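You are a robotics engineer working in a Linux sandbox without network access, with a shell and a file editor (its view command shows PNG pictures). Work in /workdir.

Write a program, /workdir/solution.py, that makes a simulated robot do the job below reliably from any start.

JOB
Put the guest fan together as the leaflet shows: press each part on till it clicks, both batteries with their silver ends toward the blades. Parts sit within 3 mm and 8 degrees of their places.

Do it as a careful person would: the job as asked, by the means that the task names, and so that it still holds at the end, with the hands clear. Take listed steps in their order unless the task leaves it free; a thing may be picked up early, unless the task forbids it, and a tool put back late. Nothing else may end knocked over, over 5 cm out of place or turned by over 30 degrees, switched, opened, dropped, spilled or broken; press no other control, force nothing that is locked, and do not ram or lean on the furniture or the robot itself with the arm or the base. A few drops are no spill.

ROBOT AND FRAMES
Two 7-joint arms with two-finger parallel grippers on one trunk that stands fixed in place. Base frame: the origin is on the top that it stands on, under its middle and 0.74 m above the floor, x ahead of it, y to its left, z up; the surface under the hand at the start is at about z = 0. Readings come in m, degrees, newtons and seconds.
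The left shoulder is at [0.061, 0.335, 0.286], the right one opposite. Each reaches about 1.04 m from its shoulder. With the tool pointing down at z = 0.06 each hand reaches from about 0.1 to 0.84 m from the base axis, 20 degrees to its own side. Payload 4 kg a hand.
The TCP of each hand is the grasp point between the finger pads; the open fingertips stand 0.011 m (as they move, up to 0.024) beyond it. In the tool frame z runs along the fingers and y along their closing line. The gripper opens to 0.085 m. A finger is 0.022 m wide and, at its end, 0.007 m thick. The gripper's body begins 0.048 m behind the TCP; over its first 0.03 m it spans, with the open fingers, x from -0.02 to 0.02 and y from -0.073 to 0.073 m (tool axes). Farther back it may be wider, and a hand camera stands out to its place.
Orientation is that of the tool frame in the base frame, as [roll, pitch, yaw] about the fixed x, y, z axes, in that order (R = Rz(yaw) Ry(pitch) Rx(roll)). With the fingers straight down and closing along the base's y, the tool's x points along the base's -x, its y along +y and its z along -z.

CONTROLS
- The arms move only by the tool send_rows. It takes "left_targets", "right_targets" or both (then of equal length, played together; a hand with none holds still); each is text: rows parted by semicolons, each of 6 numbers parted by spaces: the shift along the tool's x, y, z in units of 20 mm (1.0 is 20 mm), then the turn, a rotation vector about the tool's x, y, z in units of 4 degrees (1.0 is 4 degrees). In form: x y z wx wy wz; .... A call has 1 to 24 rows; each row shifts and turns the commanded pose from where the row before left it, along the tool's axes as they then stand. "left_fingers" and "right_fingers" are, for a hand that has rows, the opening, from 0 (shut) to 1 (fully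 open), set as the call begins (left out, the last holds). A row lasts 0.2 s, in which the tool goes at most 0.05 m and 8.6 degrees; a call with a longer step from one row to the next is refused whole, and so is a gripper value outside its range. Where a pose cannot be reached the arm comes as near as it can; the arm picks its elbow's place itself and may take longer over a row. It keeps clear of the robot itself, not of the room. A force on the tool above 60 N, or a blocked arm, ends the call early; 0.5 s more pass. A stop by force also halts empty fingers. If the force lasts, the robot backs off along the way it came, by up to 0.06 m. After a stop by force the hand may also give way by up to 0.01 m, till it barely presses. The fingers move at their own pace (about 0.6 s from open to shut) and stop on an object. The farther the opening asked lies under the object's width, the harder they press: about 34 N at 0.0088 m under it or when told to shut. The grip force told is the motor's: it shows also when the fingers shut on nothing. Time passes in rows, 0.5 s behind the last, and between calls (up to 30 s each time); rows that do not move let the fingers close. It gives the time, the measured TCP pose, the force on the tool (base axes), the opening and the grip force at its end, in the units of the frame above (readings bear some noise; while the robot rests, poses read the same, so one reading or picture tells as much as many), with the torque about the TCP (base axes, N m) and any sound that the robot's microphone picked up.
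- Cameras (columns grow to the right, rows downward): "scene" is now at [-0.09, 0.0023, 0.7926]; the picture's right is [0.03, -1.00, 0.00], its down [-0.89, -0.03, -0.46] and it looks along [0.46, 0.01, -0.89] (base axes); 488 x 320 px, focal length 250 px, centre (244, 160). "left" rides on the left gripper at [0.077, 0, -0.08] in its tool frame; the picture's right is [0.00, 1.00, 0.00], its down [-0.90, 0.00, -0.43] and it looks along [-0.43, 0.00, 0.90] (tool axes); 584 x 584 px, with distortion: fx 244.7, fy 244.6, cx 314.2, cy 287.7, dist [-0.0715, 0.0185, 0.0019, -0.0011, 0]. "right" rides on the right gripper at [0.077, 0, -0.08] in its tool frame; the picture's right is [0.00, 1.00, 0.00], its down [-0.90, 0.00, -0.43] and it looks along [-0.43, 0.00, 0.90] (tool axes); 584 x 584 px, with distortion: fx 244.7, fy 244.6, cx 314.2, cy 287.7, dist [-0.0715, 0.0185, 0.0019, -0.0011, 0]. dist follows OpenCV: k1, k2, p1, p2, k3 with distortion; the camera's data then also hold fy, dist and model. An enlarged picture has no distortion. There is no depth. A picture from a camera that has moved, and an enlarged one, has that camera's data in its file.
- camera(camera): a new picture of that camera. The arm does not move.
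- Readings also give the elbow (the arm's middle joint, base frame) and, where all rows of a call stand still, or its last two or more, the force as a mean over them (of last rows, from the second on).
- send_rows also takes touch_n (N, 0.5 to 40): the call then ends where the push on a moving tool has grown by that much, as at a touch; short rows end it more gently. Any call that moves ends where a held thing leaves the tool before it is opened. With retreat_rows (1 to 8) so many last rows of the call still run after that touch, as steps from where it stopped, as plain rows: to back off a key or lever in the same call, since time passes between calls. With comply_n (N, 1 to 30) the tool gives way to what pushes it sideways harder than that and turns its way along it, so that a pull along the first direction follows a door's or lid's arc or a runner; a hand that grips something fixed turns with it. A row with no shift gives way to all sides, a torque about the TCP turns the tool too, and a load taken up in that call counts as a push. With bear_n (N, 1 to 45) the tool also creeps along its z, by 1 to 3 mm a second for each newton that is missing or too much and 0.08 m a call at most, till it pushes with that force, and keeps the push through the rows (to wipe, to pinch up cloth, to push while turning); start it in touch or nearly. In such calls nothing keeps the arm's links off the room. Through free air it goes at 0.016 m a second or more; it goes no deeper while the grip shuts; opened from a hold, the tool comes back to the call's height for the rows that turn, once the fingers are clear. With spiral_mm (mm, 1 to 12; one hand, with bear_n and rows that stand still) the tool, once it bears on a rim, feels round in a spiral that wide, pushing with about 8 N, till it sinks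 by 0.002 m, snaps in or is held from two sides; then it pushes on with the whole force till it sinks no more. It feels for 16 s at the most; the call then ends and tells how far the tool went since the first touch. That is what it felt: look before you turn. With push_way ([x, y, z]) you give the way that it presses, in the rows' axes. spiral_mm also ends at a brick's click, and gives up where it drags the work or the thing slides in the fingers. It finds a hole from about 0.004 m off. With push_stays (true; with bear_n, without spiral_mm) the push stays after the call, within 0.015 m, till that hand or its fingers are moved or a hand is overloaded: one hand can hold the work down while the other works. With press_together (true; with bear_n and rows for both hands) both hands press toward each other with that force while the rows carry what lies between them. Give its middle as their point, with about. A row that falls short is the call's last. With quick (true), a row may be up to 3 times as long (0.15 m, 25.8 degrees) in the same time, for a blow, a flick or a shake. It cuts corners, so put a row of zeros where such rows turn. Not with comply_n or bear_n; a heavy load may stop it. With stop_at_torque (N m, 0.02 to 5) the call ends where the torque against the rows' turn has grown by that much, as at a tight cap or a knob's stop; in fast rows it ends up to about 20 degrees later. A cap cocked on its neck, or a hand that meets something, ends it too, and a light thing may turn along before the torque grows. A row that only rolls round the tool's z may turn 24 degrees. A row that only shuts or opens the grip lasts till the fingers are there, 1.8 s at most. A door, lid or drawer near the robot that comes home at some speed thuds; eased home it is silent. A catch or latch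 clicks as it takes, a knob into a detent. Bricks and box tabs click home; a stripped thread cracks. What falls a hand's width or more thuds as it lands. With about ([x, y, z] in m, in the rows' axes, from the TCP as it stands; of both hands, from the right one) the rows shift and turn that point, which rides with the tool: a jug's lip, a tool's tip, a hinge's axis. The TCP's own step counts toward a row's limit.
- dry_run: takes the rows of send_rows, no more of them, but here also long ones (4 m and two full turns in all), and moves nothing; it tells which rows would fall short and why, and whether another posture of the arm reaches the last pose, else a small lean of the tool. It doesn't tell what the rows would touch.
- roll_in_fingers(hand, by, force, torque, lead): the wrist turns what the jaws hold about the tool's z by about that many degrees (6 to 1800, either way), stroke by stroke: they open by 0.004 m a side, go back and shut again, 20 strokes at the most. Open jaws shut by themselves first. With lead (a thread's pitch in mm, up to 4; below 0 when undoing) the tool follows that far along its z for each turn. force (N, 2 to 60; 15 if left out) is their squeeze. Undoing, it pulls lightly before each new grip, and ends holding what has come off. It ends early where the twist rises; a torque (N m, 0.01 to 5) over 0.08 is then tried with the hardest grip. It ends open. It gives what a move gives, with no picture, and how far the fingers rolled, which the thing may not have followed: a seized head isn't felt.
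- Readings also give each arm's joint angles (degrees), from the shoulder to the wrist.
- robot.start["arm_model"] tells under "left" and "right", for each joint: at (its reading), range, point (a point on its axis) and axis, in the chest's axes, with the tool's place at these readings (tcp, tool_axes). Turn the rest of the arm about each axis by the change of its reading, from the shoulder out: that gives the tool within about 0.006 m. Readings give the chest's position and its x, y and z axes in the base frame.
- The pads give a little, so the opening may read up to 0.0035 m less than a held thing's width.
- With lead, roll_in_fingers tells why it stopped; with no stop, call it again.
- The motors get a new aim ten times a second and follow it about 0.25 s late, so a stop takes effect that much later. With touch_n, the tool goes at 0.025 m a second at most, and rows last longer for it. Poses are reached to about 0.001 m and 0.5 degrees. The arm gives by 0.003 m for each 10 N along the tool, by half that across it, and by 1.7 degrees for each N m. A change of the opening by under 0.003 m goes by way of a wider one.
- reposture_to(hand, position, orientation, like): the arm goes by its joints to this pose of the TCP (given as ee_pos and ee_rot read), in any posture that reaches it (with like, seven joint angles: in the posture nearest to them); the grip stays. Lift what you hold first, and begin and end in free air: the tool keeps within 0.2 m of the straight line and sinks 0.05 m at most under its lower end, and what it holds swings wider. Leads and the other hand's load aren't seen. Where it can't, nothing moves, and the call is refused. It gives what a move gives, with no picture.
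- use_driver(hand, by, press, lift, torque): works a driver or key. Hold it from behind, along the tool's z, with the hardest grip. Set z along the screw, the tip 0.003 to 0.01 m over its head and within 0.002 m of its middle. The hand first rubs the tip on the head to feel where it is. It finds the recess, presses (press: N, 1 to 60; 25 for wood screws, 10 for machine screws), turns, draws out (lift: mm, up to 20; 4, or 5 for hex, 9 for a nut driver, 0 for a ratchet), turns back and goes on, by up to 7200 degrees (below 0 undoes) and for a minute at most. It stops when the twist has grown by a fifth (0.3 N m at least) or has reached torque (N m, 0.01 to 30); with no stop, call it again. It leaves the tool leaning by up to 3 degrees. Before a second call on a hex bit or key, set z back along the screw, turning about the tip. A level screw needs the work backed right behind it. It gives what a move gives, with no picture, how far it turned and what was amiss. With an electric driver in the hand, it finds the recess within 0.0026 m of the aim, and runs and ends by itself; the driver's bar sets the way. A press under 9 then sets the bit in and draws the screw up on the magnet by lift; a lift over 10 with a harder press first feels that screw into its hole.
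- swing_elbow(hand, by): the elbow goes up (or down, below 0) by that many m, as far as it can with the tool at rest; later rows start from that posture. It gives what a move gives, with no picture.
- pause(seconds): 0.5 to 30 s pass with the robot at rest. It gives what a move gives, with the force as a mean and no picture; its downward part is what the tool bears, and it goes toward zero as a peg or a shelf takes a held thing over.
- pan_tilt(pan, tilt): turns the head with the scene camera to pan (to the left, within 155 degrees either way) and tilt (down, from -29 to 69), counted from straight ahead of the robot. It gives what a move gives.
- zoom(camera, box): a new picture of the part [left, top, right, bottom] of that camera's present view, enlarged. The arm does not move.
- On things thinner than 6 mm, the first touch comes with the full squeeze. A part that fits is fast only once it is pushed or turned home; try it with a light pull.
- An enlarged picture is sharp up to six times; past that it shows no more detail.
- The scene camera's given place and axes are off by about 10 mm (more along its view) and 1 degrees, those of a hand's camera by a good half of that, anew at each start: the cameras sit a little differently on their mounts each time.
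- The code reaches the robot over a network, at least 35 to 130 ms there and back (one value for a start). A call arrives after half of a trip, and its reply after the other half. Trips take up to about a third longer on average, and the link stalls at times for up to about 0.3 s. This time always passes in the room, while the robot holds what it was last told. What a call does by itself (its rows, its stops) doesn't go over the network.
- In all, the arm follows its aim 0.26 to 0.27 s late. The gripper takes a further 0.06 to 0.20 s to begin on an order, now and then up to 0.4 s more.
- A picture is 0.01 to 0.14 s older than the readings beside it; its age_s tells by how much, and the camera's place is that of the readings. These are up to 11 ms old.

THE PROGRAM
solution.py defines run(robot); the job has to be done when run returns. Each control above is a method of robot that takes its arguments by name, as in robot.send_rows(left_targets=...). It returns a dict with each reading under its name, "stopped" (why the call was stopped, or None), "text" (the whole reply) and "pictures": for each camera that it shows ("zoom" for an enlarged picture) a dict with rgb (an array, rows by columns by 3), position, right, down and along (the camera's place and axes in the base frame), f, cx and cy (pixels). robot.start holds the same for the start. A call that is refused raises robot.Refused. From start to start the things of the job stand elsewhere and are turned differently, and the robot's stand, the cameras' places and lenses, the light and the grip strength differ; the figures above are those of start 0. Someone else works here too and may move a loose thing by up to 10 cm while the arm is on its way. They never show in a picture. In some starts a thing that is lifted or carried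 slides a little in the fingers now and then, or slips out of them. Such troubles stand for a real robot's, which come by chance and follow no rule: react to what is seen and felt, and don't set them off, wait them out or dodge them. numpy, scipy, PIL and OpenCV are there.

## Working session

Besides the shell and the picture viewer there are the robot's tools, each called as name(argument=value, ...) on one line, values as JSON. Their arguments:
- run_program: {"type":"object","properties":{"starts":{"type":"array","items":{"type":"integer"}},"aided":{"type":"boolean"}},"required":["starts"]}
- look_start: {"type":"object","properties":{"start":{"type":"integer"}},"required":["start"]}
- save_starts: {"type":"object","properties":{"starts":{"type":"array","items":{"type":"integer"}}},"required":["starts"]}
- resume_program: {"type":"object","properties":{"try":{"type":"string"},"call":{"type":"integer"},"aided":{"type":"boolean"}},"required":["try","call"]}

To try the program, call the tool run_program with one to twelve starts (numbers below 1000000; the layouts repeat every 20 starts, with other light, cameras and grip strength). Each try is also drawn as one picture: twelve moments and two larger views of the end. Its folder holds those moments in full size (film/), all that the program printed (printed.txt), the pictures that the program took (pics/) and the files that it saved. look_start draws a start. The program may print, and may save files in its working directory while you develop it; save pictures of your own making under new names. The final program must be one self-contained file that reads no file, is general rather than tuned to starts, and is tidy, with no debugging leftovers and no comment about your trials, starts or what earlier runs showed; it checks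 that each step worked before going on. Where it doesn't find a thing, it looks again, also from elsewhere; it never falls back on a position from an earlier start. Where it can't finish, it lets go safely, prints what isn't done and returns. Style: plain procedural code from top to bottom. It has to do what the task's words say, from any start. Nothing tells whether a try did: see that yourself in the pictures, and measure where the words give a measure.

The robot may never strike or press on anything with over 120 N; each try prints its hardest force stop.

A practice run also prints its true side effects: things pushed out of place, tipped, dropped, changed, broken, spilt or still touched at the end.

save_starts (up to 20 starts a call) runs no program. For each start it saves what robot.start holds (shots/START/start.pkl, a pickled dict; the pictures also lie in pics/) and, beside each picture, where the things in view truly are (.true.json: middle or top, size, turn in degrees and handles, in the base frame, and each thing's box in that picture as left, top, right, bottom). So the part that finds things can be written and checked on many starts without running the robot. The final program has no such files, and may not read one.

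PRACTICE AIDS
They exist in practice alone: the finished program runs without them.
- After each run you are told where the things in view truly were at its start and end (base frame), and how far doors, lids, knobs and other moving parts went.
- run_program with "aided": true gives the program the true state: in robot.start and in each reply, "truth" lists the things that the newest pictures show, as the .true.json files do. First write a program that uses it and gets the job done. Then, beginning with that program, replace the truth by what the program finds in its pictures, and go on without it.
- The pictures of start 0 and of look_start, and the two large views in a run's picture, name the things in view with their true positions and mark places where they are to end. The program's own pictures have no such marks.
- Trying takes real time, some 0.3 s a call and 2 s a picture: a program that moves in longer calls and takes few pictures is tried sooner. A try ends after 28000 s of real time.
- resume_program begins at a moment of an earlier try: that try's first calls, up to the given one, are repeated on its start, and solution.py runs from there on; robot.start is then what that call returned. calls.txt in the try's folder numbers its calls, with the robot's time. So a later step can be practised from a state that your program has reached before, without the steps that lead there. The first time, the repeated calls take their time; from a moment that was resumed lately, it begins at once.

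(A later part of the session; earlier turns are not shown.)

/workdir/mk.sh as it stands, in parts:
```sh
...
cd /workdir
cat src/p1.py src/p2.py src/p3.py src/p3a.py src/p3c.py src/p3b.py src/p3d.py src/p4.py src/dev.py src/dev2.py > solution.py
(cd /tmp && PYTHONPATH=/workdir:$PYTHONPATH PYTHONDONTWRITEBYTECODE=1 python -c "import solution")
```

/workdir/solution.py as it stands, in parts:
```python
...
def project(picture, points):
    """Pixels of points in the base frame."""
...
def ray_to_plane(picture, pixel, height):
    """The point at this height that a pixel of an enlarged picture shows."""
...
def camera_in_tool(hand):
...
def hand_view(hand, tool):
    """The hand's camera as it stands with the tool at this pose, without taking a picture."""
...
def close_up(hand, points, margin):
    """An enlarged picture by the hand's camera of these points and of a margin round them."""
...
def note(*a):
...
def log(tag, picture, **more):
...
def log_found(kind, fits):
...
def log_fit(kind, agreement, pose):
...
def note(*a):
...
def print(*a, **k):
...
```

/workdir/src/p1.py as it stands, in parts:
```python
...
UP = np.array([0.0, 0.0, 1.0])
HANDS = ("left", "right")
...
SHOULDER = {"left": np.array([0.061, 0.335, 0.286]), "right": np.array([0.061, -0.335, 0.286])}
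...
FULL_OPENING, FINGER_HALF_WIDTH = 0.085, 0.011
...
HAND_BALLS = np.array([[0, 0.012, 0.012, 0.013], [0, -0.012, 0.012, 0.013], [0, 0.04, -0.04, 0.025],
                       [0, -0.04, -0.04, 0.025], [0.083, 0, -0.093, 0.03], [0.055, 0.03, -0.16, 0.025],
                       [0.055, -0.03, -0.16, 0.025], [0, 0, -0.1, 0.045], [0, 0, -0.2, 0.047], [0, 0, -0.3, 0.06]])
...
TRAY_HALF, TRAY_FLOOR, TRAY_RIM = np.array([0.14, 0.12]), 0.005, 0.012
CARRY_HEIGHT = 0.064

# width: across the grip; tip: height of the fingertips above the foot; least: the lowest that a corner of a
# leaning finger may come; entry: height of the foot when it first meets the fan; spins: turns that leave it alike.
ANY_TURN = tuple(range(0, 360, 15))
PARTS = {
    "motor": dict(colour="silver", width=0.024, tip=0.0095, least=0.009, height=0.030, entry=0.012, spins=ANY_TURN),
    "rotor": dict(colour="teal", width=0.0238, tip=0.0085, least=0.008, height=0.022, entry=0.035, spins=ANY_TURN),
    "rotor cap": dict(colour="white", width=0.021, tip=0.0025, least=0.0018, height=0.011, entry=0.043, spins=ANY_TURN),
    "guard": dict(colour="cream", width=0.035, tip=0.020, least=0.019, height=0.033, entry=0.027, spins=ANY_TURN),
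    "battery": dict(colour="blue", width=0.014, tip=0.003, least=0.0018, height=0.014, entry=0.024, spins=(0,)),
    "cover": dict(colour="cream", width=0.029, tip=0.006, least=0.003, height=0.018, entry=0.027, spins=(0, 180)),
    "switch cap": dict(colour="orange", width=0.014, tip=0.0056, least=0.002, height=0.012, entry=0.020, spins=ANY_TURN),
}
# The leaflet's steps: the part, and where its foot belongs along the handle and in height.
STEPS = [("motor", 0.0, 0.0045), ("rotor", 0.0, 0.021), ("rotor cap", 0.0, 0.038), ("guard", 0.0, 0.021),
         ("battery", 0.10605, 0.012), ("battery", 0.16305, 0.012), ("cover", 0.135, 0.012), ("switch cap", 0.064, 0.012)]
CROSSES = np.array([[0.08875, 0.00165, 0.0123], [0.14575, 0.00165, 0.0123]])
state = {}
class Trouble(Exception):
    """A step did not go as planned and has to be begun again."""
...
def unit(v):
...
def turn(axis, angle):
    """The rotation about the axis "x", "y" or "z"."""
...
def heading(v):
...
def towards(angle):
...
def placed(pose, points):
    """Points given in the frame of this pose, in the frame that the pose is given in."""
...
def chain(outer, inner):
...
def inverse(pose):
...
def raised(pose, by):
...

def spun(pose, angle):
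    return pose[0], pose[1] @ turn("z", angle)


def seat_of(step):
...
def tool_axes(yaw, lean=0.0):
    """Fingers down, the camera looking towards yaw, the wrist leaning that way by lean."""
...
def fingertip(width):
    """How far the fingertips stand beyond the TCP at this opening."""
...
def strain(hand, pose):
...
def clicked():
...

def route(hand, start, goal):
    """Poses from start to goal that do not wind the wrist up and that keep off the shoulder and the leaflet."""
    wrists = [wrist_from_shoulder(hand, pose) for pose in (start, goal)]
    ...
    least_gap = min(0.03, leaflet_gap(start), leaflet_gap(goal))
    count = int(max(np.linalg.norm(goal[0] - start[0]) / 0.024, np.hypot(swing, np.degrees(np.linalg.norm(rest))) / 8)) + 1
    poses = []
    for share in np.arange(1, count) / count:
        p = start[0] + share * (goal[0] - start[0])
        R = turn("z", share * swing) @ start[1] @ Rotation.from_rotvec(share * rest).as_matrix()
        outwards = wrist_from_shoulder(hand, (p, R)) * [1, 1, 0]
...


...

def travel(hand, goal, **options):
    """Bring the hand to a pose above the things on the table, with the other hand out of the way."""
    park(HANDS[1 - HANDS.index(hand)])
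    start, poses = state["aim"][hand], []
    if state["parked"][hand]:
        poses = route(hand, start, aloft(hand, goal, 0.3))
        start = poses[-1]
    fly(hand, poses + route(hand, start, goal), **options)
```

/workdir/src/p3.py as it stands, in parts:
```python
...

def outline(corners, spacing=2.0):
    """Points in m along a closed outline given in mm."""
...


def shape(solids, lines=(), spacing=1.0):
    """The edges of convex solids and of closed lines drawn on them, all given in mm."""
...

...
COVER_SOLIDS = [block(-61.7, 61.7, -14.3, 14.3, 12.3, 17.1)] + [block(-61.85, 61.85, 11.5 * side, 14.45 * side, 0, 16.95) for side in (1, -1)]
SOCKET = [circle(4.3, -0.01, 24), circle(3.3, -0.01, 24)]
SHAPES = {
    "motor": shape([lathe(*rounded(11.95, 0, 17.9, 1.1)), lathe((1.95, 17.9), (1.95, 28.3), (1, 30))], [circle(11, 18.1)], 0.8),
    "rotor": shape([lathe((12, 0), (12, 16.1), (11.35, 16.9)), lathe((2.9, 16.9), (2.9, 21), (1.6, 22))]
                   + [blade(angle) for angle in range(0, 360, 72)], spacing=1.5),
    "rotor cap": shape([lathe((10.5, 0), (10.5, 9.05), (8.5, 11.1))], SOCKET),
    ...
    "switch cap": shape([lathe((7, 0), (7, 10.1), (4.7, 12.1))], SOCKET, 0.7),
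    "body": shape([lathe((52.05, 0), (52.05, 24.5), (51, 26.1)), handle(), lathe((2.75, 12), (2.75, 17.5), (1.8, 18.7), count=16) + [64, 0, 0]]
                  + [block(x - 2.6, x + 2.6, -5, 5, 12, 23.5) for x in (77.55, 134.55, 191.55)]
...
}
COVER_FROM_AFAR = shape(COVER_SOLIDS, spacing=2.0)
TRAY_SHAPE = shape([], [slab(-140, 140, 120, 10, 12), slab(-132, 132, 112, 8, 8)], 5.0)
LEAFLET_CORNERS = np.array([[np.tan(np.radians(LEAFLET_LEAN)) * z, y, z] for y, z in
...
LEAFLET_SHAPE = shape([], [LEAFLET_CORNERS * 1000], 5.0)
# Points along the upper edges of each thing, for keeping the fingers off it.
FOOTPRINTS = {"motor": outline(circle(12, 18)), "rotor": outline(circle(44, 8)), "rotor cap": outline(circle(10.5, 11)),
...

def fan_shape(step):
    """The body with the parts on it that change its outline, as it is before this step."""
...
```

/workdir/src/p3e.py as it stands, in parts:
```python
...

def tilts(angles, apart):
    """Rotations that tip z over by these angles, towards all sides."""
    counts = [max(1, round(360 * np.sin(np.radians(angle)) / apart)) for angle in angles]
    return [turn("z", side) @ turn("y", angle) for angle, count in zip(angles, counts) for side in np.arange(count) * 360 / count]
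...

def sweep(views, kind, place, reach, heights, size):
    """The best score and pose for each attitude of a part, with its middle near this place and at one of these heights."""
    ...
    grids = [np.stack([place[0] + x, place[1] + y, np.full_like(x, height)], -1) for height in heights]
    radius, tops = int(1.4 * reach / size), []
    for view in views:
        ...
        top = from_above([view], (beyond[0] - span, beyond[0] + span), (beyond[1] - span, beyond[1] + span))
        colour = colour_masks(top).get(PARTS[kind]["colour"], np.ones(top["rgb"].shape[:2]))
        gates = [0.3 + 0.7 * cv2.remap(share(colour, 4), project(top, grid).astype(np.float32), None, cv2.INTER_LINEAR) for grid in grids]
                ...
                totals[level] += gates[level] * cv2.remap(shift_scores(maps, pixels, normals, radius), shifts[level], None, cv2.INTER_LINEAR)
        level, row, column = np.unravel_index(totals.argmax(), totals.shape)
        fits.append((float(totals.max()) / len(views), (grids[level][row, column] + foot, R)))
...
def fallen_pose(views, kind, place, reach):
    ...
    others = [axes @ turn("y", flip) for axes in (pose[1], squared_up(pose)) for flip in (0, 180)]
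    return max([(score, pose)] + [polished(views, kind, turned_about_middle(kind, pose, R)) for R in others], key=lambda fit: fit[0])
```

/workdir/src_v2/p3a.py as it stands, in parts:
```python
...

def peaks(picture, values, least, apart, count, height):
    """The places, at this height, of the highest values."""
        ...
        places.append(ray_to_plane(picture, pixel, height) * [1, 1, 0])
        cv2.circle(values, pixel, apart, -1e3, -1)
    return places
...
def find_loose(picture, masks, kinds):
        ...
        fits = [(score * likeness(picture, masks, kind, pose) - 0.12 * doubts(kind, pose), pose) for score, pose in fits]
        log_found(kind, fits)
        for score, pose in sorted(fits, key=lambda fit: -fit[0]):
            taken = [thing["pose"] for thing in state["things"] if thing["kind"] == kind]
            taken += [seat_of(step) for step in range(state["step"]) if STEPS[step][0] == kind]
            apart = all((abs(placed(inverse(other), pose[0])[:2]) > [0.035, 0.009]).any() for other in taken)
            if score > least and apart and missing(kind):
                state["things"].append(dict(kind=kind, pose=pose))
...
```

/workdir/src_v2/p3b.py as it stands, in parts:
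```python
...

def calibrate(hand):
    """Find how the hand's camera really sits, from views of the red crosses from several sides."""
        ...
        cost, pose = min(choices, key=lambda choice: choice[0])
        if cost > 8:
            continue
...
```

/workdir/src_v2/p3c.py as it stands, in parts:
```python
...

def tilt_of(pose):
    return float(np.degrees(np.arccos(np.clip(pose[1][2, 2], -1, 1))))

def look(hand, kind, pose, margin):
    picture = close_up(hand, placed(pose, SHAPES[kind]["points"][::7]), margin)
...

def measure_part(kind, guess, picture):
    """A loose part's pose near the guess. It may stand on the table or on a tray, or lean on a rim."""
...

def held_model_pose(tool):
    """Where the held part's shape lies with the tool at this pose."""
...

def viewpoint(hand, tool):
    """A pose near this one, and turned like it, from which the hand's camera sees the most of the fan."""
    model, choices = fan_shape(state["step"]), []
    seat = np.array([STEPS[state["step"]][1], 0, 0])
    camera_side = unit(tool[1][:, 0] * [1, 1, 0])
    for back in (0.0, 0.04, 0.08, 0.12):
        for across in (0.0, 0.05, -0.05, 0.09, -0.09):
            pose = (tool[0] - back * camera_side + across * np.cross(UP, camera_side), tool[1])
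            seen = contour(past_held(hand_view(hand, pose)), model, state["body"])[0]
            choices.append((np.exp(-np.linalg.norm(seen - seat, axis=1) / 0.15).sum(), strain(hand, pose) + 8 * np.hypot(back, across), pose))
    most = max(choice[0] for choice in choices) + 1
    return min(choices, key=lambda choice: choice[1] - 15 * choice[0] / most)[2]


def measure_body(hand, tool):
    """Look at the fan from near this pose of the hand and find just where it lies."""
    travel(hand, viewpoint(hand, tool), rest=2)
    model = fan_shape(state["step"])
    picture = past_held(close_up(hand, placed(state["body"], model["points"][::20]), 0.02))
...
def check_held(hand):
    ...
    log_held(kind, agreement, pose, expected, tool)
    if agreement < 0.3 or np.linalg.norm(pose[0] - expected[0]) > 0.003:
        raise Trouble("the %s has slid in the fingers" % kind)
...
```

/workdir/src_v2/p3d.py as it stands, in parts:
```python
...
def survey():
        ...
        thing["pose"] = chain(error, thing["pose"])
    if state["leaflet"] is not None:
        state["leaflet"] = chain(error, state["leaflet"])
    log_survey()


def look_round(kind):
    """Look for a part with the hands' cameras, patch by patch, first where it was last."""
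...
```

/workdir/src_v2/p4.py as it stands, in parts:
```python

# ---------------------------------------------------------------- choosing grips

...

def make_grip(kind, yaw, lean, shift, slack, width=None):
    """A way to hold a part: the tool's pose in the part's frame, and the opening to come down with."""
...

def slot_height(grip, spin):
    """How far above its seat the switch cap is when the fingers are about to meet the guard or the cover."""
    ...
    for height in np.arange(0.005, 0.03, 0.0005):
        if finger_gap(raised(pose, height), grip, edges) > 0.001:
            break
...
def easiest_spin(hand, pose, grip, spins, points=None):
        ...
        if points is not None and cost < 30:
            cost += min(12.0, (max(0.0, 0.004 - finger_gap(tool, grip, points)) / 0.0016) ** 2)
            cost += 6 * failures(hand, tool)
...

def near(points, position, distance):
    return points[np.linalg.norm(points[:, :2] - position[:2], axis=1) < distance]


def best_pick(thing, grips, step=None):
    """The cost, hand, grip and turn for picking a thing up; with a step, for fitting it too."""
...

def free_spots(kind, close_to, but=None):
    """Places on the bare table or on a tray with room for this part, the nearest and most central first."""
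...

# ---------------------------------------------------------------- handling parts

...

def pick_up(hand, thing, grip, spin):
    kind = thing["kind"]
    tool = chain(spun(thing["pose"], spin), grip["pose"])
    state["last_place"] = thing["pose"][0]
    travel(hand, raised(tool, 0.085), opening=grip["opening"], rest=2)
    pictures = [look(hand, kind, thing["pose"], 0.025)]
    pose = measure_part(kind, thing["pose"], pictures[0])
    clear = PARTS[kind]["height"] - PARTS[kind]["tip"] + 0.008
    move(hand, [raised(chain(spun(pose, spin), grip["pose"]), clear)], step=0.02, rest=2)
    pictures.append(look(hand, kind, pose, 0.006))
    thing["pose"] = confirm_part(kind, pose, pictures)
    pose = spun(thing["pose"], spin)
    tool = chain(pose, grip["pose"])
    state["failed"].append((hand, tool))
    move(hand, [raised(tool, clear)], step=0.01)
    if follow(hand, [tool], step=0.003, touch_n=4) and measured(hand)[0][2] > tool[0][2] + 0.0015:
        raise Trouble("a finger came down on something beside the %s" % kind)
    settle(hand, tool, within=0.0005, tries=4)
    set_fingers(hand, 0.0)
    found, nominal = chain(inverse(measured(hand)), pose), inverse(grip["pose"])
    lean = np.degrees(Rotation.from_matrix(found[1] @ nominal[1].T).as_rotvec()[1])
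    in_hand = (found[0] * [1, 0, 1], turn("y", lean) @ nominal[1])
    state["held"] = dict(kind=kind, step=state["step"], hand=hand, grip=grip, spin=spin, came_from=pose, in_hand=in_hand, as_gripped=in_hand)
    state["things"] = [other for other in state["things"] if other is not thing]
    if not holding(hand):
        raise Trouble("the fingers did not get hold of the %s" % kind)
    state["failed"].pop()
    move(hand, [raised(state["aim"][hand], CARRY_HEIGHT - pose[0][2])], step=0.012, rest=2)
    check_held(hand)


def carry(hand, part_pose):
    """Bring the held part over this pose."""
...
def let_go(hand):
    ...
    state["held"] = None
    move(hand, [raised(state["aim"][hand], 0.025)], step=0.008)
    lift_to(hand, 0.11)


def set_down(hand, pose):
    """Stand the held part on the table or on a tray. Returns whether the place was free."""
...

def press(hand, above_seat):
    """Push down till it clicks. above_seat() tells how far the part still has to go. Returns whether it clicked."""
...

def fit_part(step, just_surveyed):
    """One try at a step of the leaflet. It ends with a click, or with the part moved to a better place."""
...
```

```bash
cd /workdir && python - <<'E'
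def sub(path, old, new, count=1):
    s=open(path).read()
    assert s.count(old)>=1, (path, old[:60])
    open(path,'w').write(s.replace(old,new) if count==0 else s.replace(old,new,count))
def between(path, a, b, new):
    s=open(path).read()
    i=s.index(a); j=s.index(b,i) if b else len(s)
    open(path,'w').write(s[:i]+new+s[j:])

# ---- p1
between('src/p1.py','# width: across the grip;','# The leaflet\'s steps','''# width: across the grip; tip: height of the fingertips above the foot; least: the lowest that a corner of a
# leaning finger may come; entry: height of the foot when it first meets the fan; spins: turns that leave it alike;
# plan: seen from above, it lies within the second figure of a line that reaches the first figure along x.
ANY_TURN = tuple(range(0, 360, 15))
PARTS = {
    "motor": dict(width=0.024, tip=0.0095, least=0.009, height=0.030, entry=0.012, spins=ANY_TURN, plan=(0, 0.012)),
    "rotor": dict(width=0.0238, tip=0.0085, least=0.008, height=0.022, entry=0.035, spins=ANY_TURN, plan=(0, 0.044)),
    "rotor cap": dict(width=0.021, tip=0.0025, least=0.0018, height=0.011, entry=0.043, spins=ANY_TURN, plan=(0, 0.0105)),
    "guard": dict(width=0.035, tip=0.020, least=0.019, height=0.033, entry=0.027, spins=ANY_TURN, plan=(0, 0.056)),
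    "battery": dict(width=0.014, tip=0.003, least=0.0018, height=0.014, entry=0.024, spins=(0,), plan=(0.019, 0.008)),
    "cover": dict(width=0.029, tip=0.006, least=0.003, height=0.018, entry=0.027, spins=(0, 180), plan=(0.048, 0.017)),
    "switch cap": dict(width=0.014, tip=0.0056, least=0.002, height=0.012, entry=0.020, spins=ANY_TURN, plan=(0, 0.007)),
}
COLOURS = {"rotor": "teal", "battery": "blue", "switch cap": "orange"}
''')
sub('src/p1.py','''def spun(pose, angle):''','''def drawn_back(tool, by):
    """The tool's pose moved upwards along the faces of its pads."""
    closing = tool[1][:, 1]
    return tool[0] + by * unit(UP - closing[2] * closing), tool[1]


def tilt_of(pose):
    return float(np.degrees(np.arccos(np.clip(pose[1][2, 2], -1, 1))))


def spun(pose, angle):''')
sub('src/p1.py','''def route(hand, start, goal):
    """Poses from start to goal that do not wind the wrist up and that keep off the shoulder and the leaflet."""''','''def route(hand, start, goal, bow=0.0):
    """Poses from start to goal, bowed to the left, that do not wind the wrist up and keep off the shoulder and the leaflet."""''')
sub('src/p1.py','''    count = int(max(np.linalg.norm(goal[0] - start[0]) / 0.024, np.hypot(swing, np.degrees(np.linalg.norm(rest))) / 8)) + 1
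    poses = []
    for share in np.arange(1, count) / count:
        p = start[0] + share * (goal[0] - start[0])
''','''    way = goal[0] - start[0]
    count = int(max(np.hypot(np.linalg.norm(way), 3 * bow) / 0.024, np.hypot(swing, np.degrees(np.linalg.norm(rest))) / 8)) + 1
    poses = []
    for share in np.arange(1, count) / count:
        p = start[0] + share * way + bow * np.sin(np.pi * share) * unit(np.cross(UP, way))
''')
between('src/p1.py','def travel(',None,'''def travel(hand, goal, **options):
    """Bring the hand to a pose above the things on the table, with the other hand out of the way."""
    park(HANDS[1 - HANDS.index(hand)])
    start, poses = state["aim"][hand], []
    if state["parked"][hand]:
        poses = route(hand, start, aloft(hand, goal, 0.3))
        start = poses[-1]
    fly(hand, poses + (clear_route if state["held"] else route)(hand, start, goal), **options)
''')

# ---- p3
between('src/p3.py','SOCKET = [','SHAPES = {','''SOCKET = [circle(4.3, -0.01, 24), circle(3.3, -0.01, 24)]
BAY_SOLIDS = [lathe((2.75, 12), (2.75, 17.5), (1.8, 18.7), count=16) + [64, 0, 0]] \\
    + [block(x - 2.6, x + 2.6, -5, 5, 12, 23.5) for x in (77.55, 134.55, 191.55)] \\
    + [block(x - 2.9, x + 2.9, 7.4 * side, 10.3 * side, 12, 19.7) for x in (88.9, 123.2, 145.9, 180.2) for side in (1, -1)]
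''')
between('src/p3.py','    "body": shape(','}\nCOVER_FROM','''    "body": shape([lathe((52.05, 0), (52.05, 24.5), (51, 26.1)), handle()] + BAY_SOLIDS,
                  [circle(49, 26.3)] + [cross_mark(middle) for middle in CROSSES] + [bar(x, 3, 0.95, 12.3) for x in (123.8, 180.8)], 1.6),
''')
between('src/p3.py','# Points along the upper edges','def fan_shape','''# Points along the upper edges of each thing, for keeping the fingers and what they hold off it.
FOOTPRINTS = {
    "motor": outline(circle(12, 18), circle(2, 30, 4)),
    "rotor": outline(circle(44, 8), circle(28, 8), circle(12, 17), circle(3, 22, 4)),
    "rotor cap": outline(circle(10.5, 11)),
    "guard": outline(circle(56, 14), circle(51, 16), circle(34, 16), circle(17.5, 32.5)),
    "battery": outline(slab(-25, 25, 7, 10, 1), bar(0, 25, 2, 14)),
    "cover": outline(slab(-62, 62, 14.5, 18, 1), bar(0, 55, 5, 18)),
    "switch cap": outline(circle(7, 12)),
    "body": np.r_[outline(circle(52, 26), circle(49, 26), circle(31, 1), circle(13, 1), slab(52, 197, 14.5, 12, 1)),
                  np.concatenate([solid[solid[:, 2] > 12] for solid in BAY_SOLIDS]) / 1000],
    "tray": outline(slab(-140, 140, 120, 12, 1), slab(-135, 135, 115, 12, 1)),
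}


''')
between('src/p3.py','def outline(','def shape(','''def outline(*loops):
    """Points in m along closed lines given in mm."""
    return np.concatenate([along_edges(corners, np.roll(corners, -1, axis=0), 2.0)[0] for corners in loops]) / 1000


''')

# ---- p3a
sub('src/p3a.py','''        log_found(kind, fits)
        for score, pose in sorted(fits, key=lambda fit: -fit[0]):
''','''        log_found(kind, fits)
        fits.sort(key=lambda fit: -fit[0])
        state["hints"][kind] = [ray_to_plane(picture, project(picture, middle_of(kind, pose)), 0.02) for _, pose in fits[:4]]
        for score, pose in fits:
''')

# ---- p3c
between('src/p3c.py','def tilt_of(','def look(','')
between('src/p3c.py','def measure_part(','def held_model_pose(','''def lies_well(kind, pose):
    """Whether a part at this pose stands upright on the bare table or on a tray's floor."""
    return tilt_of(pose) < 6 and abs(pose[0][2] - floor_at(pose[0])) < 0.006 and not on_rim(kind, pose) \\
        and np.linalg.norm((pose[0] - state["body"][0])[:2]) > 0.052


def level_guesses(picture, guess):
    """The poses on the table and on a tray's floor that look from this camera as the guess does."""
    return [(ray_to_plane(picture, project(picture, guess[0]), height), turn("z", heading(guess[1][:, 0]))) for height in (0.0, TRAY_FLOOR)]


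def measure_part(kind, guess, picture):
    """The pose of a loose part that stands near the guess."""
    swing = {"rotor": 5, "battery": 8, "cover": 4}.get(kind, 0)
    fits = [locate([picture], SHAPES[kind], start, 0.028, swing, [0.002, 0.002, 0.0003, 0, 0, swing / 2]) for start in level_guesses(picture, guess)]
    (agreement,), pose = max(fits, key=lambda fit: fit[0][0] - 10 * abs(fit[1][0][2] - guess[0][2]))
    log_fit(kind, [agreement], pose)
    if agreement < 0.45:
        state["mistaken"].append((kind, guess[0]))
        raise Trouble("the %s is not where it was" % kind)
    if kind == "battery" and silver_end_first(picture, pose)[1][:, 0] @ pose[1][:, 0] < 0:
        raise Trouble("the battery lies the other way round")
    return pose


def confirm_part(kind, guess, pictures):
    """A loose part's exact pose from these pictures, the last of them taken from just over it."""
    if len(pictures) > 1:
        freedom = [0.002, 0.002, 0.0003, 0, 0, kind in ("rotor", "battery", "cover")]
        fits = [refine(pictures, SHAPES[kind], start, freedom) for start in level_guesses(pictures[0], guess)]
    else:
        fits = [refine(pictures, SHAPES[kind], guess, [0.001, 0.001, 0.0003, 0, 0, 0], (guess[0], np.eye(3)))]
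    pose, agreement = max(fits, key=lambda fit: sum(fit[1]) - 20 * abs(fit[0][0][2] - guess[0][2]))
    log_fit(kind, agreement, pose)
    if agreement[-1] < 0.28:
        raise Trouble("the %s is no longer where it was" % kind)
    return pose


''')
between('src/p3c.py','def viewpoint(','def measure_body(','''def viewpoint(hand, tool):
    """A pose near this one, and turned like it, from which the hand's camera sees much of the fan."""
    model, points, choices = fan_shape(state["step"]), obstacles(), []
    seat = np.array([STEPS[state["step"]][1], 0, 0])
    camera_side = heading(tool[1][:, 0])
    for distance, side in [(0.0, 0)] + [(distance, side) for distance in (0.045, 0.085, 0.125) for side in range(0, 360, 30)]:
        pose = (tool[0] + distance * towards(camera_side + side), tool[1])
        seen = contour(past_held(hand_view(hand, pose)), model, state["body"])[0]
        cost = strain(hand, pose) + 8 * distance
        if state["held"]:
            legs = [between(state["aim"][hand], pose, 12), between(pose, tool, 8)]
            cost += 6 * exposure(legs[0], points) + 12 * exposure(legs[1], points) + 4 * (tallest_under(pose, points) > 0)
        choices.append((np.exp(-np.linalg.norm(seen - seat, axis=1) / 0.15).sum(), cost, pose))
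    most = max(choice[0] for choice in choices) + 1
    return min(choices, key=lambda choice: choice[1] - 15 * choice[0] / most)[2]


''')
between('src/p3c.py','    if agreement < 0.3 or np.linalg.norm(pose[0] - expected[0]) > 0.003:',None,'''    in_hand = chain(inverse(tool), spun(pose, held["spin"]))
    first = held.setdefault("first_seen", in_hand)
    if agreement < 0.3 or np.linalg.norm(pose[0] - expected[0]) > 0.004 or np.linalg.norm(in_hand[0] - first[0]) > 0.0015:
        held["in_hand"] = raised(held["as_gripped"], 0.006 * (first is not in_hand))
        raise Trouble("the %s has slid in the fingers" % kind)
    held["in_hand"] = in_hand
''')

# ---- p3b
between('src/p3b.py','def calibrate(','        if cost > 8:','''def pose_facing(hand, point, distance, spin, lean, across=0.0, up=0.0):
    """The cost and the easiest pose near this turn and lean that has a point before the hand's camera."""
    position, axes = camera_in_tool(hand)
    choices = []
    for give in (0, 20, -20, 40, -40):
        for bow in (0, -10, 10):
            R = tool_axes(heading(point - SHOULDER[hand]) + 180 + spin + give, lean + bow)
            pose = (point - R @ (position + [up, across, 0] + distance * axes[:, 2]), R)
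            choices.append((strain(hand, pose) + abs(give) / 20 + abs(bow) / 10, pose))
    return min(choices, key=lambda choice: choice[0])


def calibrate(hand):
    """Find how the hand's camera really sits, from views of the red crosses from several sides."""
    crosses, views = placed(state["body"], CROSSES), []
    for view in [(0.24, 0, 10), (0.19, 0, 10, 0.06, 0.04), (0.19, 0, 10, -0.06, 0.04), (0.19, 70, 20, 0, 0.02),
                 (0.24, 70, 5, 0.03), (0.23, 0, 22, 0, 0.06), (0.24, -70, 5, -0.03), (0.19, -70, 20, 0, 0.02)]:
        cost, pose = pose_facing(hand, crosses.mean(0), *view)
''')

# ---- p3d
sub('src/p3d.py','''    if state["leaflet"] is not None:
        state["leaflet"] = chain(error, state["leaflet"])
''','''    state["hints"] = {kind: [placed(error, place) for place in places] for kind, places in state["hints"].items()}
    if state["leaflet"] is not None:
        state["leaflet"] = chain(error, state["leaflet"])
''')
between('src/p3d.py','def look_round(',None,'''def look_over(kind, middle):
    """The places in a patch of the table at which a hand's camera sees something like this part."""
    hand, pose = pose_over(middle, 0.33)
    travel(hand, pose, opening=FULL_OPENING, rest=2)
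    xs, ys = (middle[axis] + np.array([-0.19, 0, 0.19]) for axis in (0, 1))
    picture = patch_from_above(hand, hand_view(hand, measured(hand)), xs, ys)
    masks = colour_masks(picture)
    if state["leaflet"] is not None:
        paint_out(picture, masks["free"], placed(state["leaflet"], LEAFLET_CORNERS * [0.6, 1, 0.6]), 8)
    known = len(state["things"])
    find_loose(picture, masks, [kind])
    return [middle_of(kind, thing["pose"]) for thing in state["things"][known:]]


def examine(kind, place):
    """Look at a place from three sides. Returns the part of this kind that lies there, however it lies, or None."""
    point = np.r_[place[:2], 0.025]
    options = {hand: [pose_facing(hand, point, 0.2, spin, 0) for spin in (-60, 0, 60)] for hand in HANDS}
    hand = min(HANDS, key=lambda hand: sum(min(cost, 15) for cost, _ in options[hand]) + state["parked"][hand])
    poses, views = [pose for cost, pose in options[hand] if cost < 15], []
    if len(poses) < 2:
        return None
    for pose in poses:
        travel(hand, pose, opening=FULL_OPENING, rest=2)
        views.append(close_up(hand, point[None], 0.055 + sum(PARTS[kind]["plan"])))
        log("fall", views[-1], kind=kind, point=point, hand=hand, things=list(state["things"]))
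    agreement, pose = fallen_pose(views, kind, point, 0.05)
    log_fit("fallen " + kind, [agreement], pose)
    if agreement < (0.5 if kind in COLOURS or kind == "guard" else 0.58):
        return None
    if lies_well(kind, pose):
        pose = (np.r_[pose[0][:2], floor_at(pose[0])], turn("z", heading(pose[1][:, 0])))
    same = [thing for thing in state["things"] if thing["kind"] == kind]
    if same and (not missing(kind) or min(apart(thing["pose"], pose) for thing in same) < 0.03):
        nearest = min(same, key=lambda thing: apart(thing["pose"], pose))
        state["things"] = [thing for thing in state["things"] if thing is not nearest]
    state["things"].append(dict(kind=kind, pose=pose))
    return state["things"][-1]


def search_for(kind):
    """Look closely wherever a part of this kind may be, first near where it was last. Returns it, or None."""
    last = state["last_place"]
    seen = [middle_of(kind, thing["pose"]) for thing in state["things"] if thing["kind"] == kind]
    ranked = [(np.linalg.norm(place - last) - 0.1 - 0.3 * (not missing(kind)), place) for place in seen] + [(0.0, last)]
    ranked += [(np.linalg.norm(place - last), place) for place in state["hints"].get(kind, [])]
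    places, done = [place for _, place in sorted(ranked, key=lambda entry: entry[0])], []
    patches = [np.array([x, y, 0.0]) for x in (0.2, 0.43) for y in (-0.36, 0.0, 0.36)]
    patches.sort(key=lambda patch: np.linalg.norm(patch - last))
    while places or patches and missing(kind):
        if not places:
            places = look_over(kind, patches.pop(0))
            continue
        place = places.pop(0)
        if all(np.linalg.norm((place - other)[:2]) > 0.03 for other in done):
            done.append(place)
            thing = examine(kind, place)
            if thing:
                return thing
    return None
''')
sub('src/p1.py','''def tilt_of(pose):''','''def apart(one, other):
    """The distance over the table between two poses."""
    return float(np.linalg.norm((one[0] - other[0])[:2]))


def between(start, goal, count):
    """Poses along the straight line from start to goal, turned like the goal."""
    return [(start[0] + share * (goal[0] - start[0]), goal[1]) for share in np.linspace(0, 1, count + 1)]


def tilt_of(pose):''')
sub('src/p3a.py','''            apart = all((abs(placed(inverse(other), pose[0])[:2]) > [0.035, 0.009]).any() for other in taken)
            if score > least and apart and missing(kind):''','''            another = all((abs(placed(inverse(other), pose[0])[:2]) > [0.035, 0.009]).any() for other in taken)
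            if score > least and another and missing(kind):''')
sub('src/p3a.py','def peaks(picture, values, least, apart, count, height):','def peaks(picture, values, least, spacing, count, height):')
sub('src/p3a.py','cv2.circle(values, pixel, apart, -1e3, -1)','cv2.circle(values, pixel, spacing, -1e3, -1)')

# ---- p3e
sub('src/p3e.py','def tilts(angles, apart):','def tilts(angles, spacing):')
sub('src/p3e.py','np.radians(angle)) / apart))','np.radians(angle)) / spacing))')
sub('src/p3e.py','.get(PARTS[kind]["colour"], ','.get(COLOURS.get(kind), ')
sub('src/p3e.py','''def sweep(views''','''def vacant(kind, points):
    """Which of these points lie neither inside the fan (its open head aside) nor inside a part of another kind."""
    things = [(thing["pose"], SHAPES[thing["kind"]]["planes"]) for thing in state["things"] if thing["kind"] not in ("tray", kind)]
    empty = np.ones(points.shape[:-1], bool)
    for pose, solids in things + [(state["body"], fan_shape(state["step"])["planes"][1:])]:
        local = placed(inverse(pose), points)
        for planes in solids:
            empty &= (local @ planes[:, :3].T + planes[:, 3] > -0.001).any(-1)
    return empty


def sweep(views''')
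sub('src/p3e.py','''    radius, tops = int(1.4 * reach / size), []''','''    radius, free, tops = int(1.4 * reach / size), np.array([vacant(kind, grid) for grid in grids]), []''')
sub('src/p3e.py','''        level, row, column = np.unravel_index(totals.argmax(), totals.shape)''','''        totals *= free
        level, row, column = np.unravel_index(totals.argmax(), totals.shape)''')
sub('src/p3e.py','''    return max([(score, pose)] + [polished(views, kind, turned_about_middle(kind, pose, R)) for R in others], key=lambda fit: fit[0])
''','''    score, pose = max([(score, pose)] + [polished(views, kind, turned_about_middle(kind, pose, R)) for R in others], key=lambda fit: fit[0])
    R = pose[1]
    if kind == "battery":
        R = turn("z", heading(R[:, 0])) @ turn("y", -np.degrees(np.arcsin(R[2, 0])))
    elif kind not in ("rotor", "cover"):
        R = turn("z", heading(R[:, 2])) @ turn("y", tilt_of(pose))
    return score * vacant(kind, middle_of(kind, pose)), turned_about_middle(kind, pose, R)
''')
E
cat > /tmp/edit4.py <<'E'
def sub(path, old, new):
    s=open(path).read()
    assert s.count(old)>=1, (path, old[:60])
    open(path,'w').write(s.replace(old,new,1))
def between(path, a, b, new):
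    s=open(path).read()
    i=s.index(a); j=s.index(b,i) if b else len(s)
    open(path,'w').write(s[:i]+new+s[j:])
E
cat > /tmp/e.py <<'E'
exec(open('/tmp/edit4.py').read())
P='src/p4.py'
between(P,'# ---------------------------------------------------------------- choosing grips','def make_grip(','''# ---------------------------------------------------------------- keeping clear of things

def obstacles(but=None):
    """Points along the upper edges of all that stands on the table."""
    things = [(thing["kind"], thing["pose"]) for thing in state["things"] if thing is not but]
    things += [("body", state["body"])] + [(STEPS[step][0], seat_of(step)) for step in range(state["step"])]
    return np.concatenate([placed(pose, FOOTPRINTS[kind]) for kind, pose in things])


def near(points, position, distance):
    return points[np.linalg.norm(points[:, :2] - position[:2], axis=1) < distance]


def finger_gap(tool, opening, points):
    """How near the fingers come to these points."""
    x, y, z = placed(inverse(tool), points).T
    above = fingertip(opening) - z
    outer = opening / 2 + np.interp(above, [0.002, 0.006, 0.02, 0.07], [0.007, 0.012, 0.014, 0.05])
    return float(np.maximum(np.maximum(abs(x) - FINGER_HALF_WIDTH, abs(y) - outer), -above).min(initial=1.0))


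def lowest_corner(tool, opening):
    """The height of the lowest corner of the fingers."""
    corners = [[a * FINGER_HALF_WIDTH, b * (opening / 2 + 0.007), fingertip(opening)] for a in (1, -1) for b in (1, -1)]
    return float(placed(tool, corners)[:, 2].min())


def hand_gap(tool, points):
    """How near the gripper's body and its camera come to the table or to these points."""
    middles, radii = placed(tool, HAND_BALLS[2:, :3]), HAND_BALLS[2:, 3]
    distances = np.linalg.norm(middles[:, None] - points, axis=2).min(1, initial=1.0)
    return float((np.minimum(distances, middles[:, 2] - TRAY_FLOOR) - radii).min())


def tallest_under(tool, points):
    """The height of the tallest of these points under the held part; 0 if there is none."""
    length, radius = PARTS[state["held"]["kind"]]["plan"]
    position, axes = chain(tool, state["held"]["in_hand"])
    x, y, _ = ((points - position) @ turn("z", heading(axes[:, 0]))).T
    return float(points[np.hypot(np.maximum(abs(x) - length, 0), y) < radius + 0.007, 2].max(initial=0.0))


def exposure(poses, points):
    """The length of a route with the held part. Stretches over other things, where it could not fall softly, count sixfold."""
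    return sum(apart(before, pose) * (1 + 5 * (tallest_under(pose, points) > 0)) for before, pose in zip(poses, poses[1:]))


def clear_route(hand, start, goal):
    """A route for the held part that leads round the other things where that is easy."""
    points, widest = obstacles(), max(0.38, abs(start[0][1]), abs(goal[0][1])) + 0.01
    routes = [route(hand, start, goal, bow) for bow in (0, 0.035, -0.035, 0.07, -0.07, 0.12, -0.12)]
    routes = routes[:1] + [poses for poses in routes[1:] if max(abs(p[1]) for p, _ in poses) < widest]
    return min(routes, key=lambda poses: exposure([start] + poses, points) + 0.05 * max(strain(hand, pose) for pose in poses))


def skim_height(start, goal):
    """The lowest that the held part's foot may be on the straight way between these poses of the tool."""
    held, points, poses = state["held"], obstacles(), between(start, goal, 14)
    height = max(tallest_under(pose, points) for pose in poses) + 0.007
    while height < CARRY_HEIGHT and min(finger_gap(raised(pose, height - chain(pose, held["in_hand"])[0][2]), held["grip"]["width"], points)
                                        for pose in poses) < 0.005:
        height += 0.003
    return min(height, CARRY_HEIGHT)


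# ---------------------------------------------------------------- choosing grips

''')
sub(P,'''def slot_height(grip, spin):''','''def tipped_grips_for(kind):
    """Grips round the middle of a part that has tipped over."""
    part = PARTS[kind]
    if kind == "cover":
        ways = [(turn("x", roll) @ tool_axes(0, lean), 0.0175) for roll in (90, -90) for lean in (-15, 0, 15)]
        holds = [(0, -0.004, 0.0), (0, -0.001, 0.5)]
    else:
        ways = [(tool_axes(0, lean), part["width"]) for lean in range(-180, 180, 10)]
        holds = [(shift, depth, 400 * (0.005 - depth) + 150 * abs(shift)) for shift in (0, 0.004, -0.004, 0.007, -0.007) for depth in (0.002, 0.0035, 0.005)]
    middle = min(part["height"] / 2, 0.009) * UP
    return [dict(pose=(middle + R @ [shift, 0, depth - fingertip(width)], R), width=width, opening=width + slack, cost=cost + (0.014 - slack) / 0.006,
                 name=(kind, "tipped", R[:, 2].round(2), shift, depth))
            for R, width in ways for shift, depth, cost in holds for slack in (0.012, 0.005)]


def most_upright(kind, grip):
    """The most upright pose in which a part held thus can be let go, relative to a place on the table."""
    turns = [turn("x", roll) @ tool_axes(0, lean) for roll in ((0, 50, -50) if kind == "cover" else (0,)) for lean in range(-50, 51, 10)]
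    choices = []
    for R in [grip["pose"][1]] + turns:
        part = chain((np.zeros(3), R), inverse(grip["pose"]))
        lift = -min(lowest_of(kind, part), lowest_corner((np.zeros(3), R), grip["width"]))
        if hand_gap((lift * UP, R), np.zeros((0, 3))) > 0:
            choices.append((tilt_of(part) / 10 + 600 * (lowest_of(kind, part) + lift), (np.array([0, 0, part[0][2] + lift]), part[1])))
    return min(choices, key=lambda choice: choice[0])


def best_rescue(thing):
    """The cost, hand, grip and turn for picking up a part that leans, lies on something or has tipped over."""
    kind, pose = thing["kind"], thing["pose"]
    tipped = tilt_of(pose) > 40
    if tipped and kind in ("rotor", "guard"):
        return np.inf, None, None, None
    points = near(obstacles(but=thing), pose[0], 0.2)
    close, floor = near(points, pose[0], 0.075), max(floor_at(pose[0]), lowest_of(kind, pose))
    spins = PARTS[kind]["spins"]
    choices = [(np.inf, None, None, None)]
    for grip in tipped_grips_for(kind) if tipped else grips_for(kind) + spare_grips_for(kind):
        tools = [(spin, chain(spun(pose, spin), grip["pose"])) for spin in spins]
        tools = [(spin, tool) for spin, tool in tools if tool[1][2, 2] < -0.65 and abs(tool[1][2, 1]) < (0.2 if tipped else 0.55)
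                 and lowest_corner(tool, grip["opening"]) > floor + 0.0012 and hand_gap(tool, points) > 0]
        left_over = most_upright(kind, grip)[0] if tools else 0
        for spin, tool in tools:
            cost = grip["cost"] + left_over + 10 * tool[1][2, 1] ** 2 + min(25.0, (max(0.0, 0.003 - finger_gap(tool, grip["opening"], close)) / 0.001) ** 2)
            choices += [(cost + max(strain(hand, tool), strain(hand, raised(tool, 0.065))) + 6 * failures(hand, tool), hand, grip, spin) for hand in HANDS]
    return min(choices, key=lambda choice: choice[0])


def slot_height(grip, spin):''')
sub(P,'finger_gap(raised(pose, height), grip, edges)','finger_gap(raised(pose, height), grip["opening"], edges)')
sub(P,'finger_gap(tool, grip, points)','finger_gap(tool, grip["opening"], points)')
between(P,'''def near(points, position, distance):
    return points[np.linalg.norm(points[:, :2] - position[:2], axis=1) < distance]


def best_pick''','def best_pick(','')
between(P,'def free_spots(','# ---------------------------------------------------------------- handling parts','''def free_spots(kind, close_to):
    """Places on the bare table or on a tray with room for this part, the nearest and most central first."""
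    points, room = obstacles(), sum(PARTS[kind]["plan"]) + 0.025
    spots = [np.array([x, y, 0.0]) for x in np.arange(0.16, 0.47, 0.02) for y in np.arange(-0.36, 0.37, 0.02)]
    if state["leaflet"] is not None:
        spots = [spot for spot in spots if placed(inverse(state["leaflet"]), spot)[0] < -room - 0.03]
    spots = [spot + floor_at(spot) * UP for spot in spots if not len(near(points, spot, room))]
    return sorted(spots, key=lambda spot: np.linalg.norm((spot - close_to)[:2]) + 3 * max(0.0, abs(spot[1]) - 0.16))


def stopovers(hand):
    """Poses to set the held part down at, the best first: near by, and easy to fit from."""
    held, here, points = state["held"], held_pose(hand)[0], obstacles()
    kind, lying = held["kind"], most_upright(held["kind"], held["grip"])[1]
    upright, best = [grip for grip in grips_for(kind) if grip["cost"] < 0.4], []
    for spot in free_spots(kind, here)[:60:8]:
        choices = []
        for spin in range(0, 360, 30):
            pose = chain((spot, turn("z", spin)), lying)
            tool = tool_for(pose)
            cost = max(strain(hand, tool), strain(hand, raised(tool, 0.065))) + 5 * np.linalg.norm(spot - here)
            cost += 20 * (hand_gap(tool, points) < 0 or finger_gap(tool, held["grip"]["opening"], points) < 0.005)
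            if len(PARTS[kind]["spins"]) < 3 and cost < 10:
                cost += min(10.0, best_pick(dict(kind=kind, pose=(spot, turn("z", spin))), upright, held["step"])[0]) - 10
            choices.append((cost, pose))
        best.append(min(choices, key=lambda choice: choice[0]))
    return [pose for cost, pose in sorted(best, key=lambda choice: choice[0]) if cost < 20]


''')
between(P,'def pick_up(','def carry(','''def pick_up(hand, thing, grip, spin):
    kind, pose, pictures = thing["kind"], thing["pose"], []
    tool = chain(spun(pose, spin), grip["pose"])
    state["last_place"] = pose[0]
    travel(hand, drawn_back(tool, 0.085), opening=grip["opening"], rest=2)
    if lies_well(kind, pose):
        pictures.append(look(hand, kind, pose, 0.025))
        pose = measure_part(kind, pose, pictures[0])
        tool = chain(spun(pose, spin), grip["pose"])
    clear = placed(pose, SHAPES[kind]["points"])[:, 2].max() + 0.008 - lowest_corner(tool, grip["opening"])
    move(hand, [drawn_back(tool, clear)], step=0.02, rest=2)
    pictures.append(look(hand, kind, pose, 0.006))
    thing["pose"] = confirm_part(kind, pose, pictures)
    pose = spun(thing["pose"], spin)
    tool = chain(pose, grip["pose"])
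    state["failed"].append((hand, tool))
    move(hand, [drawn_back(tool, clear)], step=0.01)
    if follow(hand, [tool], step=0.003, touch_n=4) and measured(hand)[0][2] > tool[0][2] + 0.0015:
        raise Trouble("a finger came down on something beside the %s" % kind)
    settle(hand, tool, within=0.0005, tries=4)
    set_fingers(hand, 0.0)
    found, nominal = chain(inverse(measured(hand)), pose), inverse(grip["pose"])
    lean = np.degrees(Rotation.from_matrix(found[1] @ nominal[1].T).as_rotvec()[1])
    in_hand = (np.array([found[0][0], nominal[0][1], found[0][2]]), turn("y", lean) @ nominal[1])
    state["held"] = dict(kind=kind, step=state["step"], hand=hand, grip=grip, spin=spin, in_hand=in_hand, as_gripped=in_hand)
    state["things"] = [other for other in state["things"] if other is not thing]
    check_held(hand)
    state["failed"].pop()
    move(hand, [raised(state["aim"][hand], CARRY_HEIGHT - min(pose[0][2], lowest_of(kind, pose)))], step=0.012)


''')
sub(P,'''    move(hand, [raised(state["aim"][hand], 0.025)], step=0.008)
    lift_to(hand, 0.11)''','''    move(hand, [drawn_back(state["aim"][hand], 0.03)], step=0.008)
    lift_to(hand, 0.11)''')
between(P,'def set_down(','def press(','''def set_down(hand):
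    """Stand the held part on a free place of the table or of a tray, as upright as the grip allows."""
    kind = state["held"]["kind"]
    for pose in stopovers(hand)[:4]:
        state["last_place"] = pose[0]
        carry(hand, pose)
        if not follow(hand, [tool_for(raised(pose, 0.01))], step=0.005, touch_n=3):
            follow(hand, [tool_for(raised(pose, -0.008))], step=0.0015, touch_n=3)
        position, axes = held_pose(hand)
        if position[2] < pose[0][2] + 0.007:
            let_go(hand)
            state["things"].append(dict(kind=kind, pose=(np.r_[position[:2], floor_at(position)], turn("z", heading(axes[:, 0])))))
            return
    raise Trouble("there is no free place for the %s" % kind)


def line_up(hand, step, spin, height):
    """Bring the held part this high over its seat, looking at the fan and at the part on the way."""
    lift_to(hand, measured(hand)[0][2] + CARRY_HEIGHT - held_pose(hand)[0][2] - 0.002)
    measure_body(hand, tool_for(raised(spun(seat_of(step), spin), CARRY_HEIGHT - STEPS[step][2])))
    check_held(hand)
    seat, here = spun(seat_of(step), spin), state["aim"][hand]
    low = max(height + seat[0][2], skim_height(here, tool_for(seat)))
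    note("skim", round(low * 1e3), (placed(inverse(state["body"]), held_pose(hand)[0]) * 1e3).round())
    move(hand, [raised(here, low - held_pose(hand)[0][2])], step=0.012)
    move(hand, [tool_for(raised(seat, low - seat[0][2]))], step=0.015)
    move(hand, [tool_for(raised(seat, height))], step=0.005, touch_n=5, rest=2)
    check_held(hand)
    move(hand, [tool_for(raised(seat, height))], step=0.005)
    settle(hand, tool_for(raised(seat, height)))
    return seat


''')
between(P,'def fit_part(',None,'''def fit_part(step, careful):
    """One try at a step of the leaflet. It ends with a click, or with the part moved to a better place."""
    kind = STEPS[step][0]
    candidates = [thing for thing in state["things"] if thing["kind"] == kind and lies_well(kind, thing["pose"])]
    if careful or not candidates:
        thing = search_for(kind)
        candidates = [thing] if thing else [other for other in state["things"] if other["kind"] == kind]
    if not candidates:
        raise Trouble("the %s is nowhere to be seen" % kind)
    thing = candidates[0]
    if kind == "switch cap" and apart(thing["pose"], seat_of(step)) < 0.005 and tilt_of(thing["pose"]) < 30:
        poke_home(step)
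        return
    if lies_well(kind, thing["pose"]):
        picks = [(best_pick(thing, grips_for(kind), step), thing) for thing in candidates]
        (cost, hand, grip, spin), thing = min(picks, key=lambda pick: pick[0][0])
        spare = best_pick(thing, grips_for(kind) + spare_grips_for(kind)) if cost > 8 else [np.inf]
        stopover = spare[0] + 5 < cost
    else:
        spare, stopover = best_rescue(thing), True
    if stopover:
        cost, hand, grip, spin = spare
    if cost > 4 or stopover: note("plan", kind, round(cost, 1), hand, grip and grip["name"][1:], spin, "stopover" * stopover)
    if cost > 45:
        state["mistaken"].append((kind, thing["pose"][0]))
        raise Trouble("there is no way to grip the %s" % kind)
    pick_up(hand, thing, grip, spin)
    if stopover:
        set_down(hand)
    elif kind == "switch cap":
        set_on_stem(hand, step)
        if not clicked():
            poke_home(step)
    else:
        press_on(hand, step)


def make_safe():
    """Set down what is held, open the hands and take them up."""
    held = state["held"]
    if held and held["step"] == state["step"] and holding(held["hand"]):
        set_down(held["hand"])
    if state["held"]:
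        state["last_place"] = held_pose(held["hand"])[0]
        let_go(held["hand"])
    for hand in HANDS:
        if state["aim"][hand][0][2] < 0.08:
            follow(hand, [drawn_back(state["aim"][hand], 0.012)], step=0.005)
            set_fingers(hand, reading(hand, "gripper_width") + 0.012 * (reading(hand, "gripper_width") > 0.005))
        park(hand)


def run(robot):
    state.update(robot=robot, reading=robot.start, heard=[], parked=dict.fromkeys(HANDS, False), leaflet=None, body=None,
                 things=[], hints={}, held=None, failed=[], mistaken=[], last_place=np.zeros(3), step=0, mounts={})
    state["aim"] = {hand: measured(hand) for hand in HANDS}
    lost_track, tries = True, 0
    while state["step"] < len(STEPS) and tries < 12:
        tries += 1
        try:
            if lost_track:
                make_safe()
                survey()
            fit_part(state["step"], careful=tries > 1)
            lost_track = False
        except (Trouble, robot.Refused) as trouble:
            print("Trying again:", trouble)
            lost_track = True
        if clicked():
            state.update(step=state["step"] + 1, heard=[], failed=[], mistaken=[])
            tries = 0
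    for _ in range(3):
        try:
            make_safe()
            break
        except (Trouble, robot.Refused) as trouble:
            print("While taking the hands away:", trouble)
    left_over = [kind for kind, _, _ in STEPS[state["step"]:]]
    print("Not fitted: " + ", ".join(left_over) if left_over else "The fan is put together.")
''')
E
python /tmp/e.py && sed -i 's#src/p3c.py src/p3b.py#src/p3c.py src/p3e.py src/p3b.py#' mk.sh && ./mk.sh && python -m pyflakes solution.py 2>&1 | head; grep -n "between\b" solution.py | head -20
```

```text
python3.13: No module named pyflakes
108:    """The distance over the table between two poses."""
112:def between(start, goal, count):
299:    """Move through poses leg by leg, and between the legs bring the elbow back on top if it has swung to a side."""
1030:            legs = [between(state["aim"][hand], pose, 12), between(pose, tool, 8)]
1427:    """The lowest that the held part's foot may be on the straight way between these poses of the tool."""
1428:    held, points, poses = state["held"], obstacles(), between(start, goal, 14)
1722:    """The fingers do not fit between guard and cover, so the switch cap is first set loosely on its stem."""
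```

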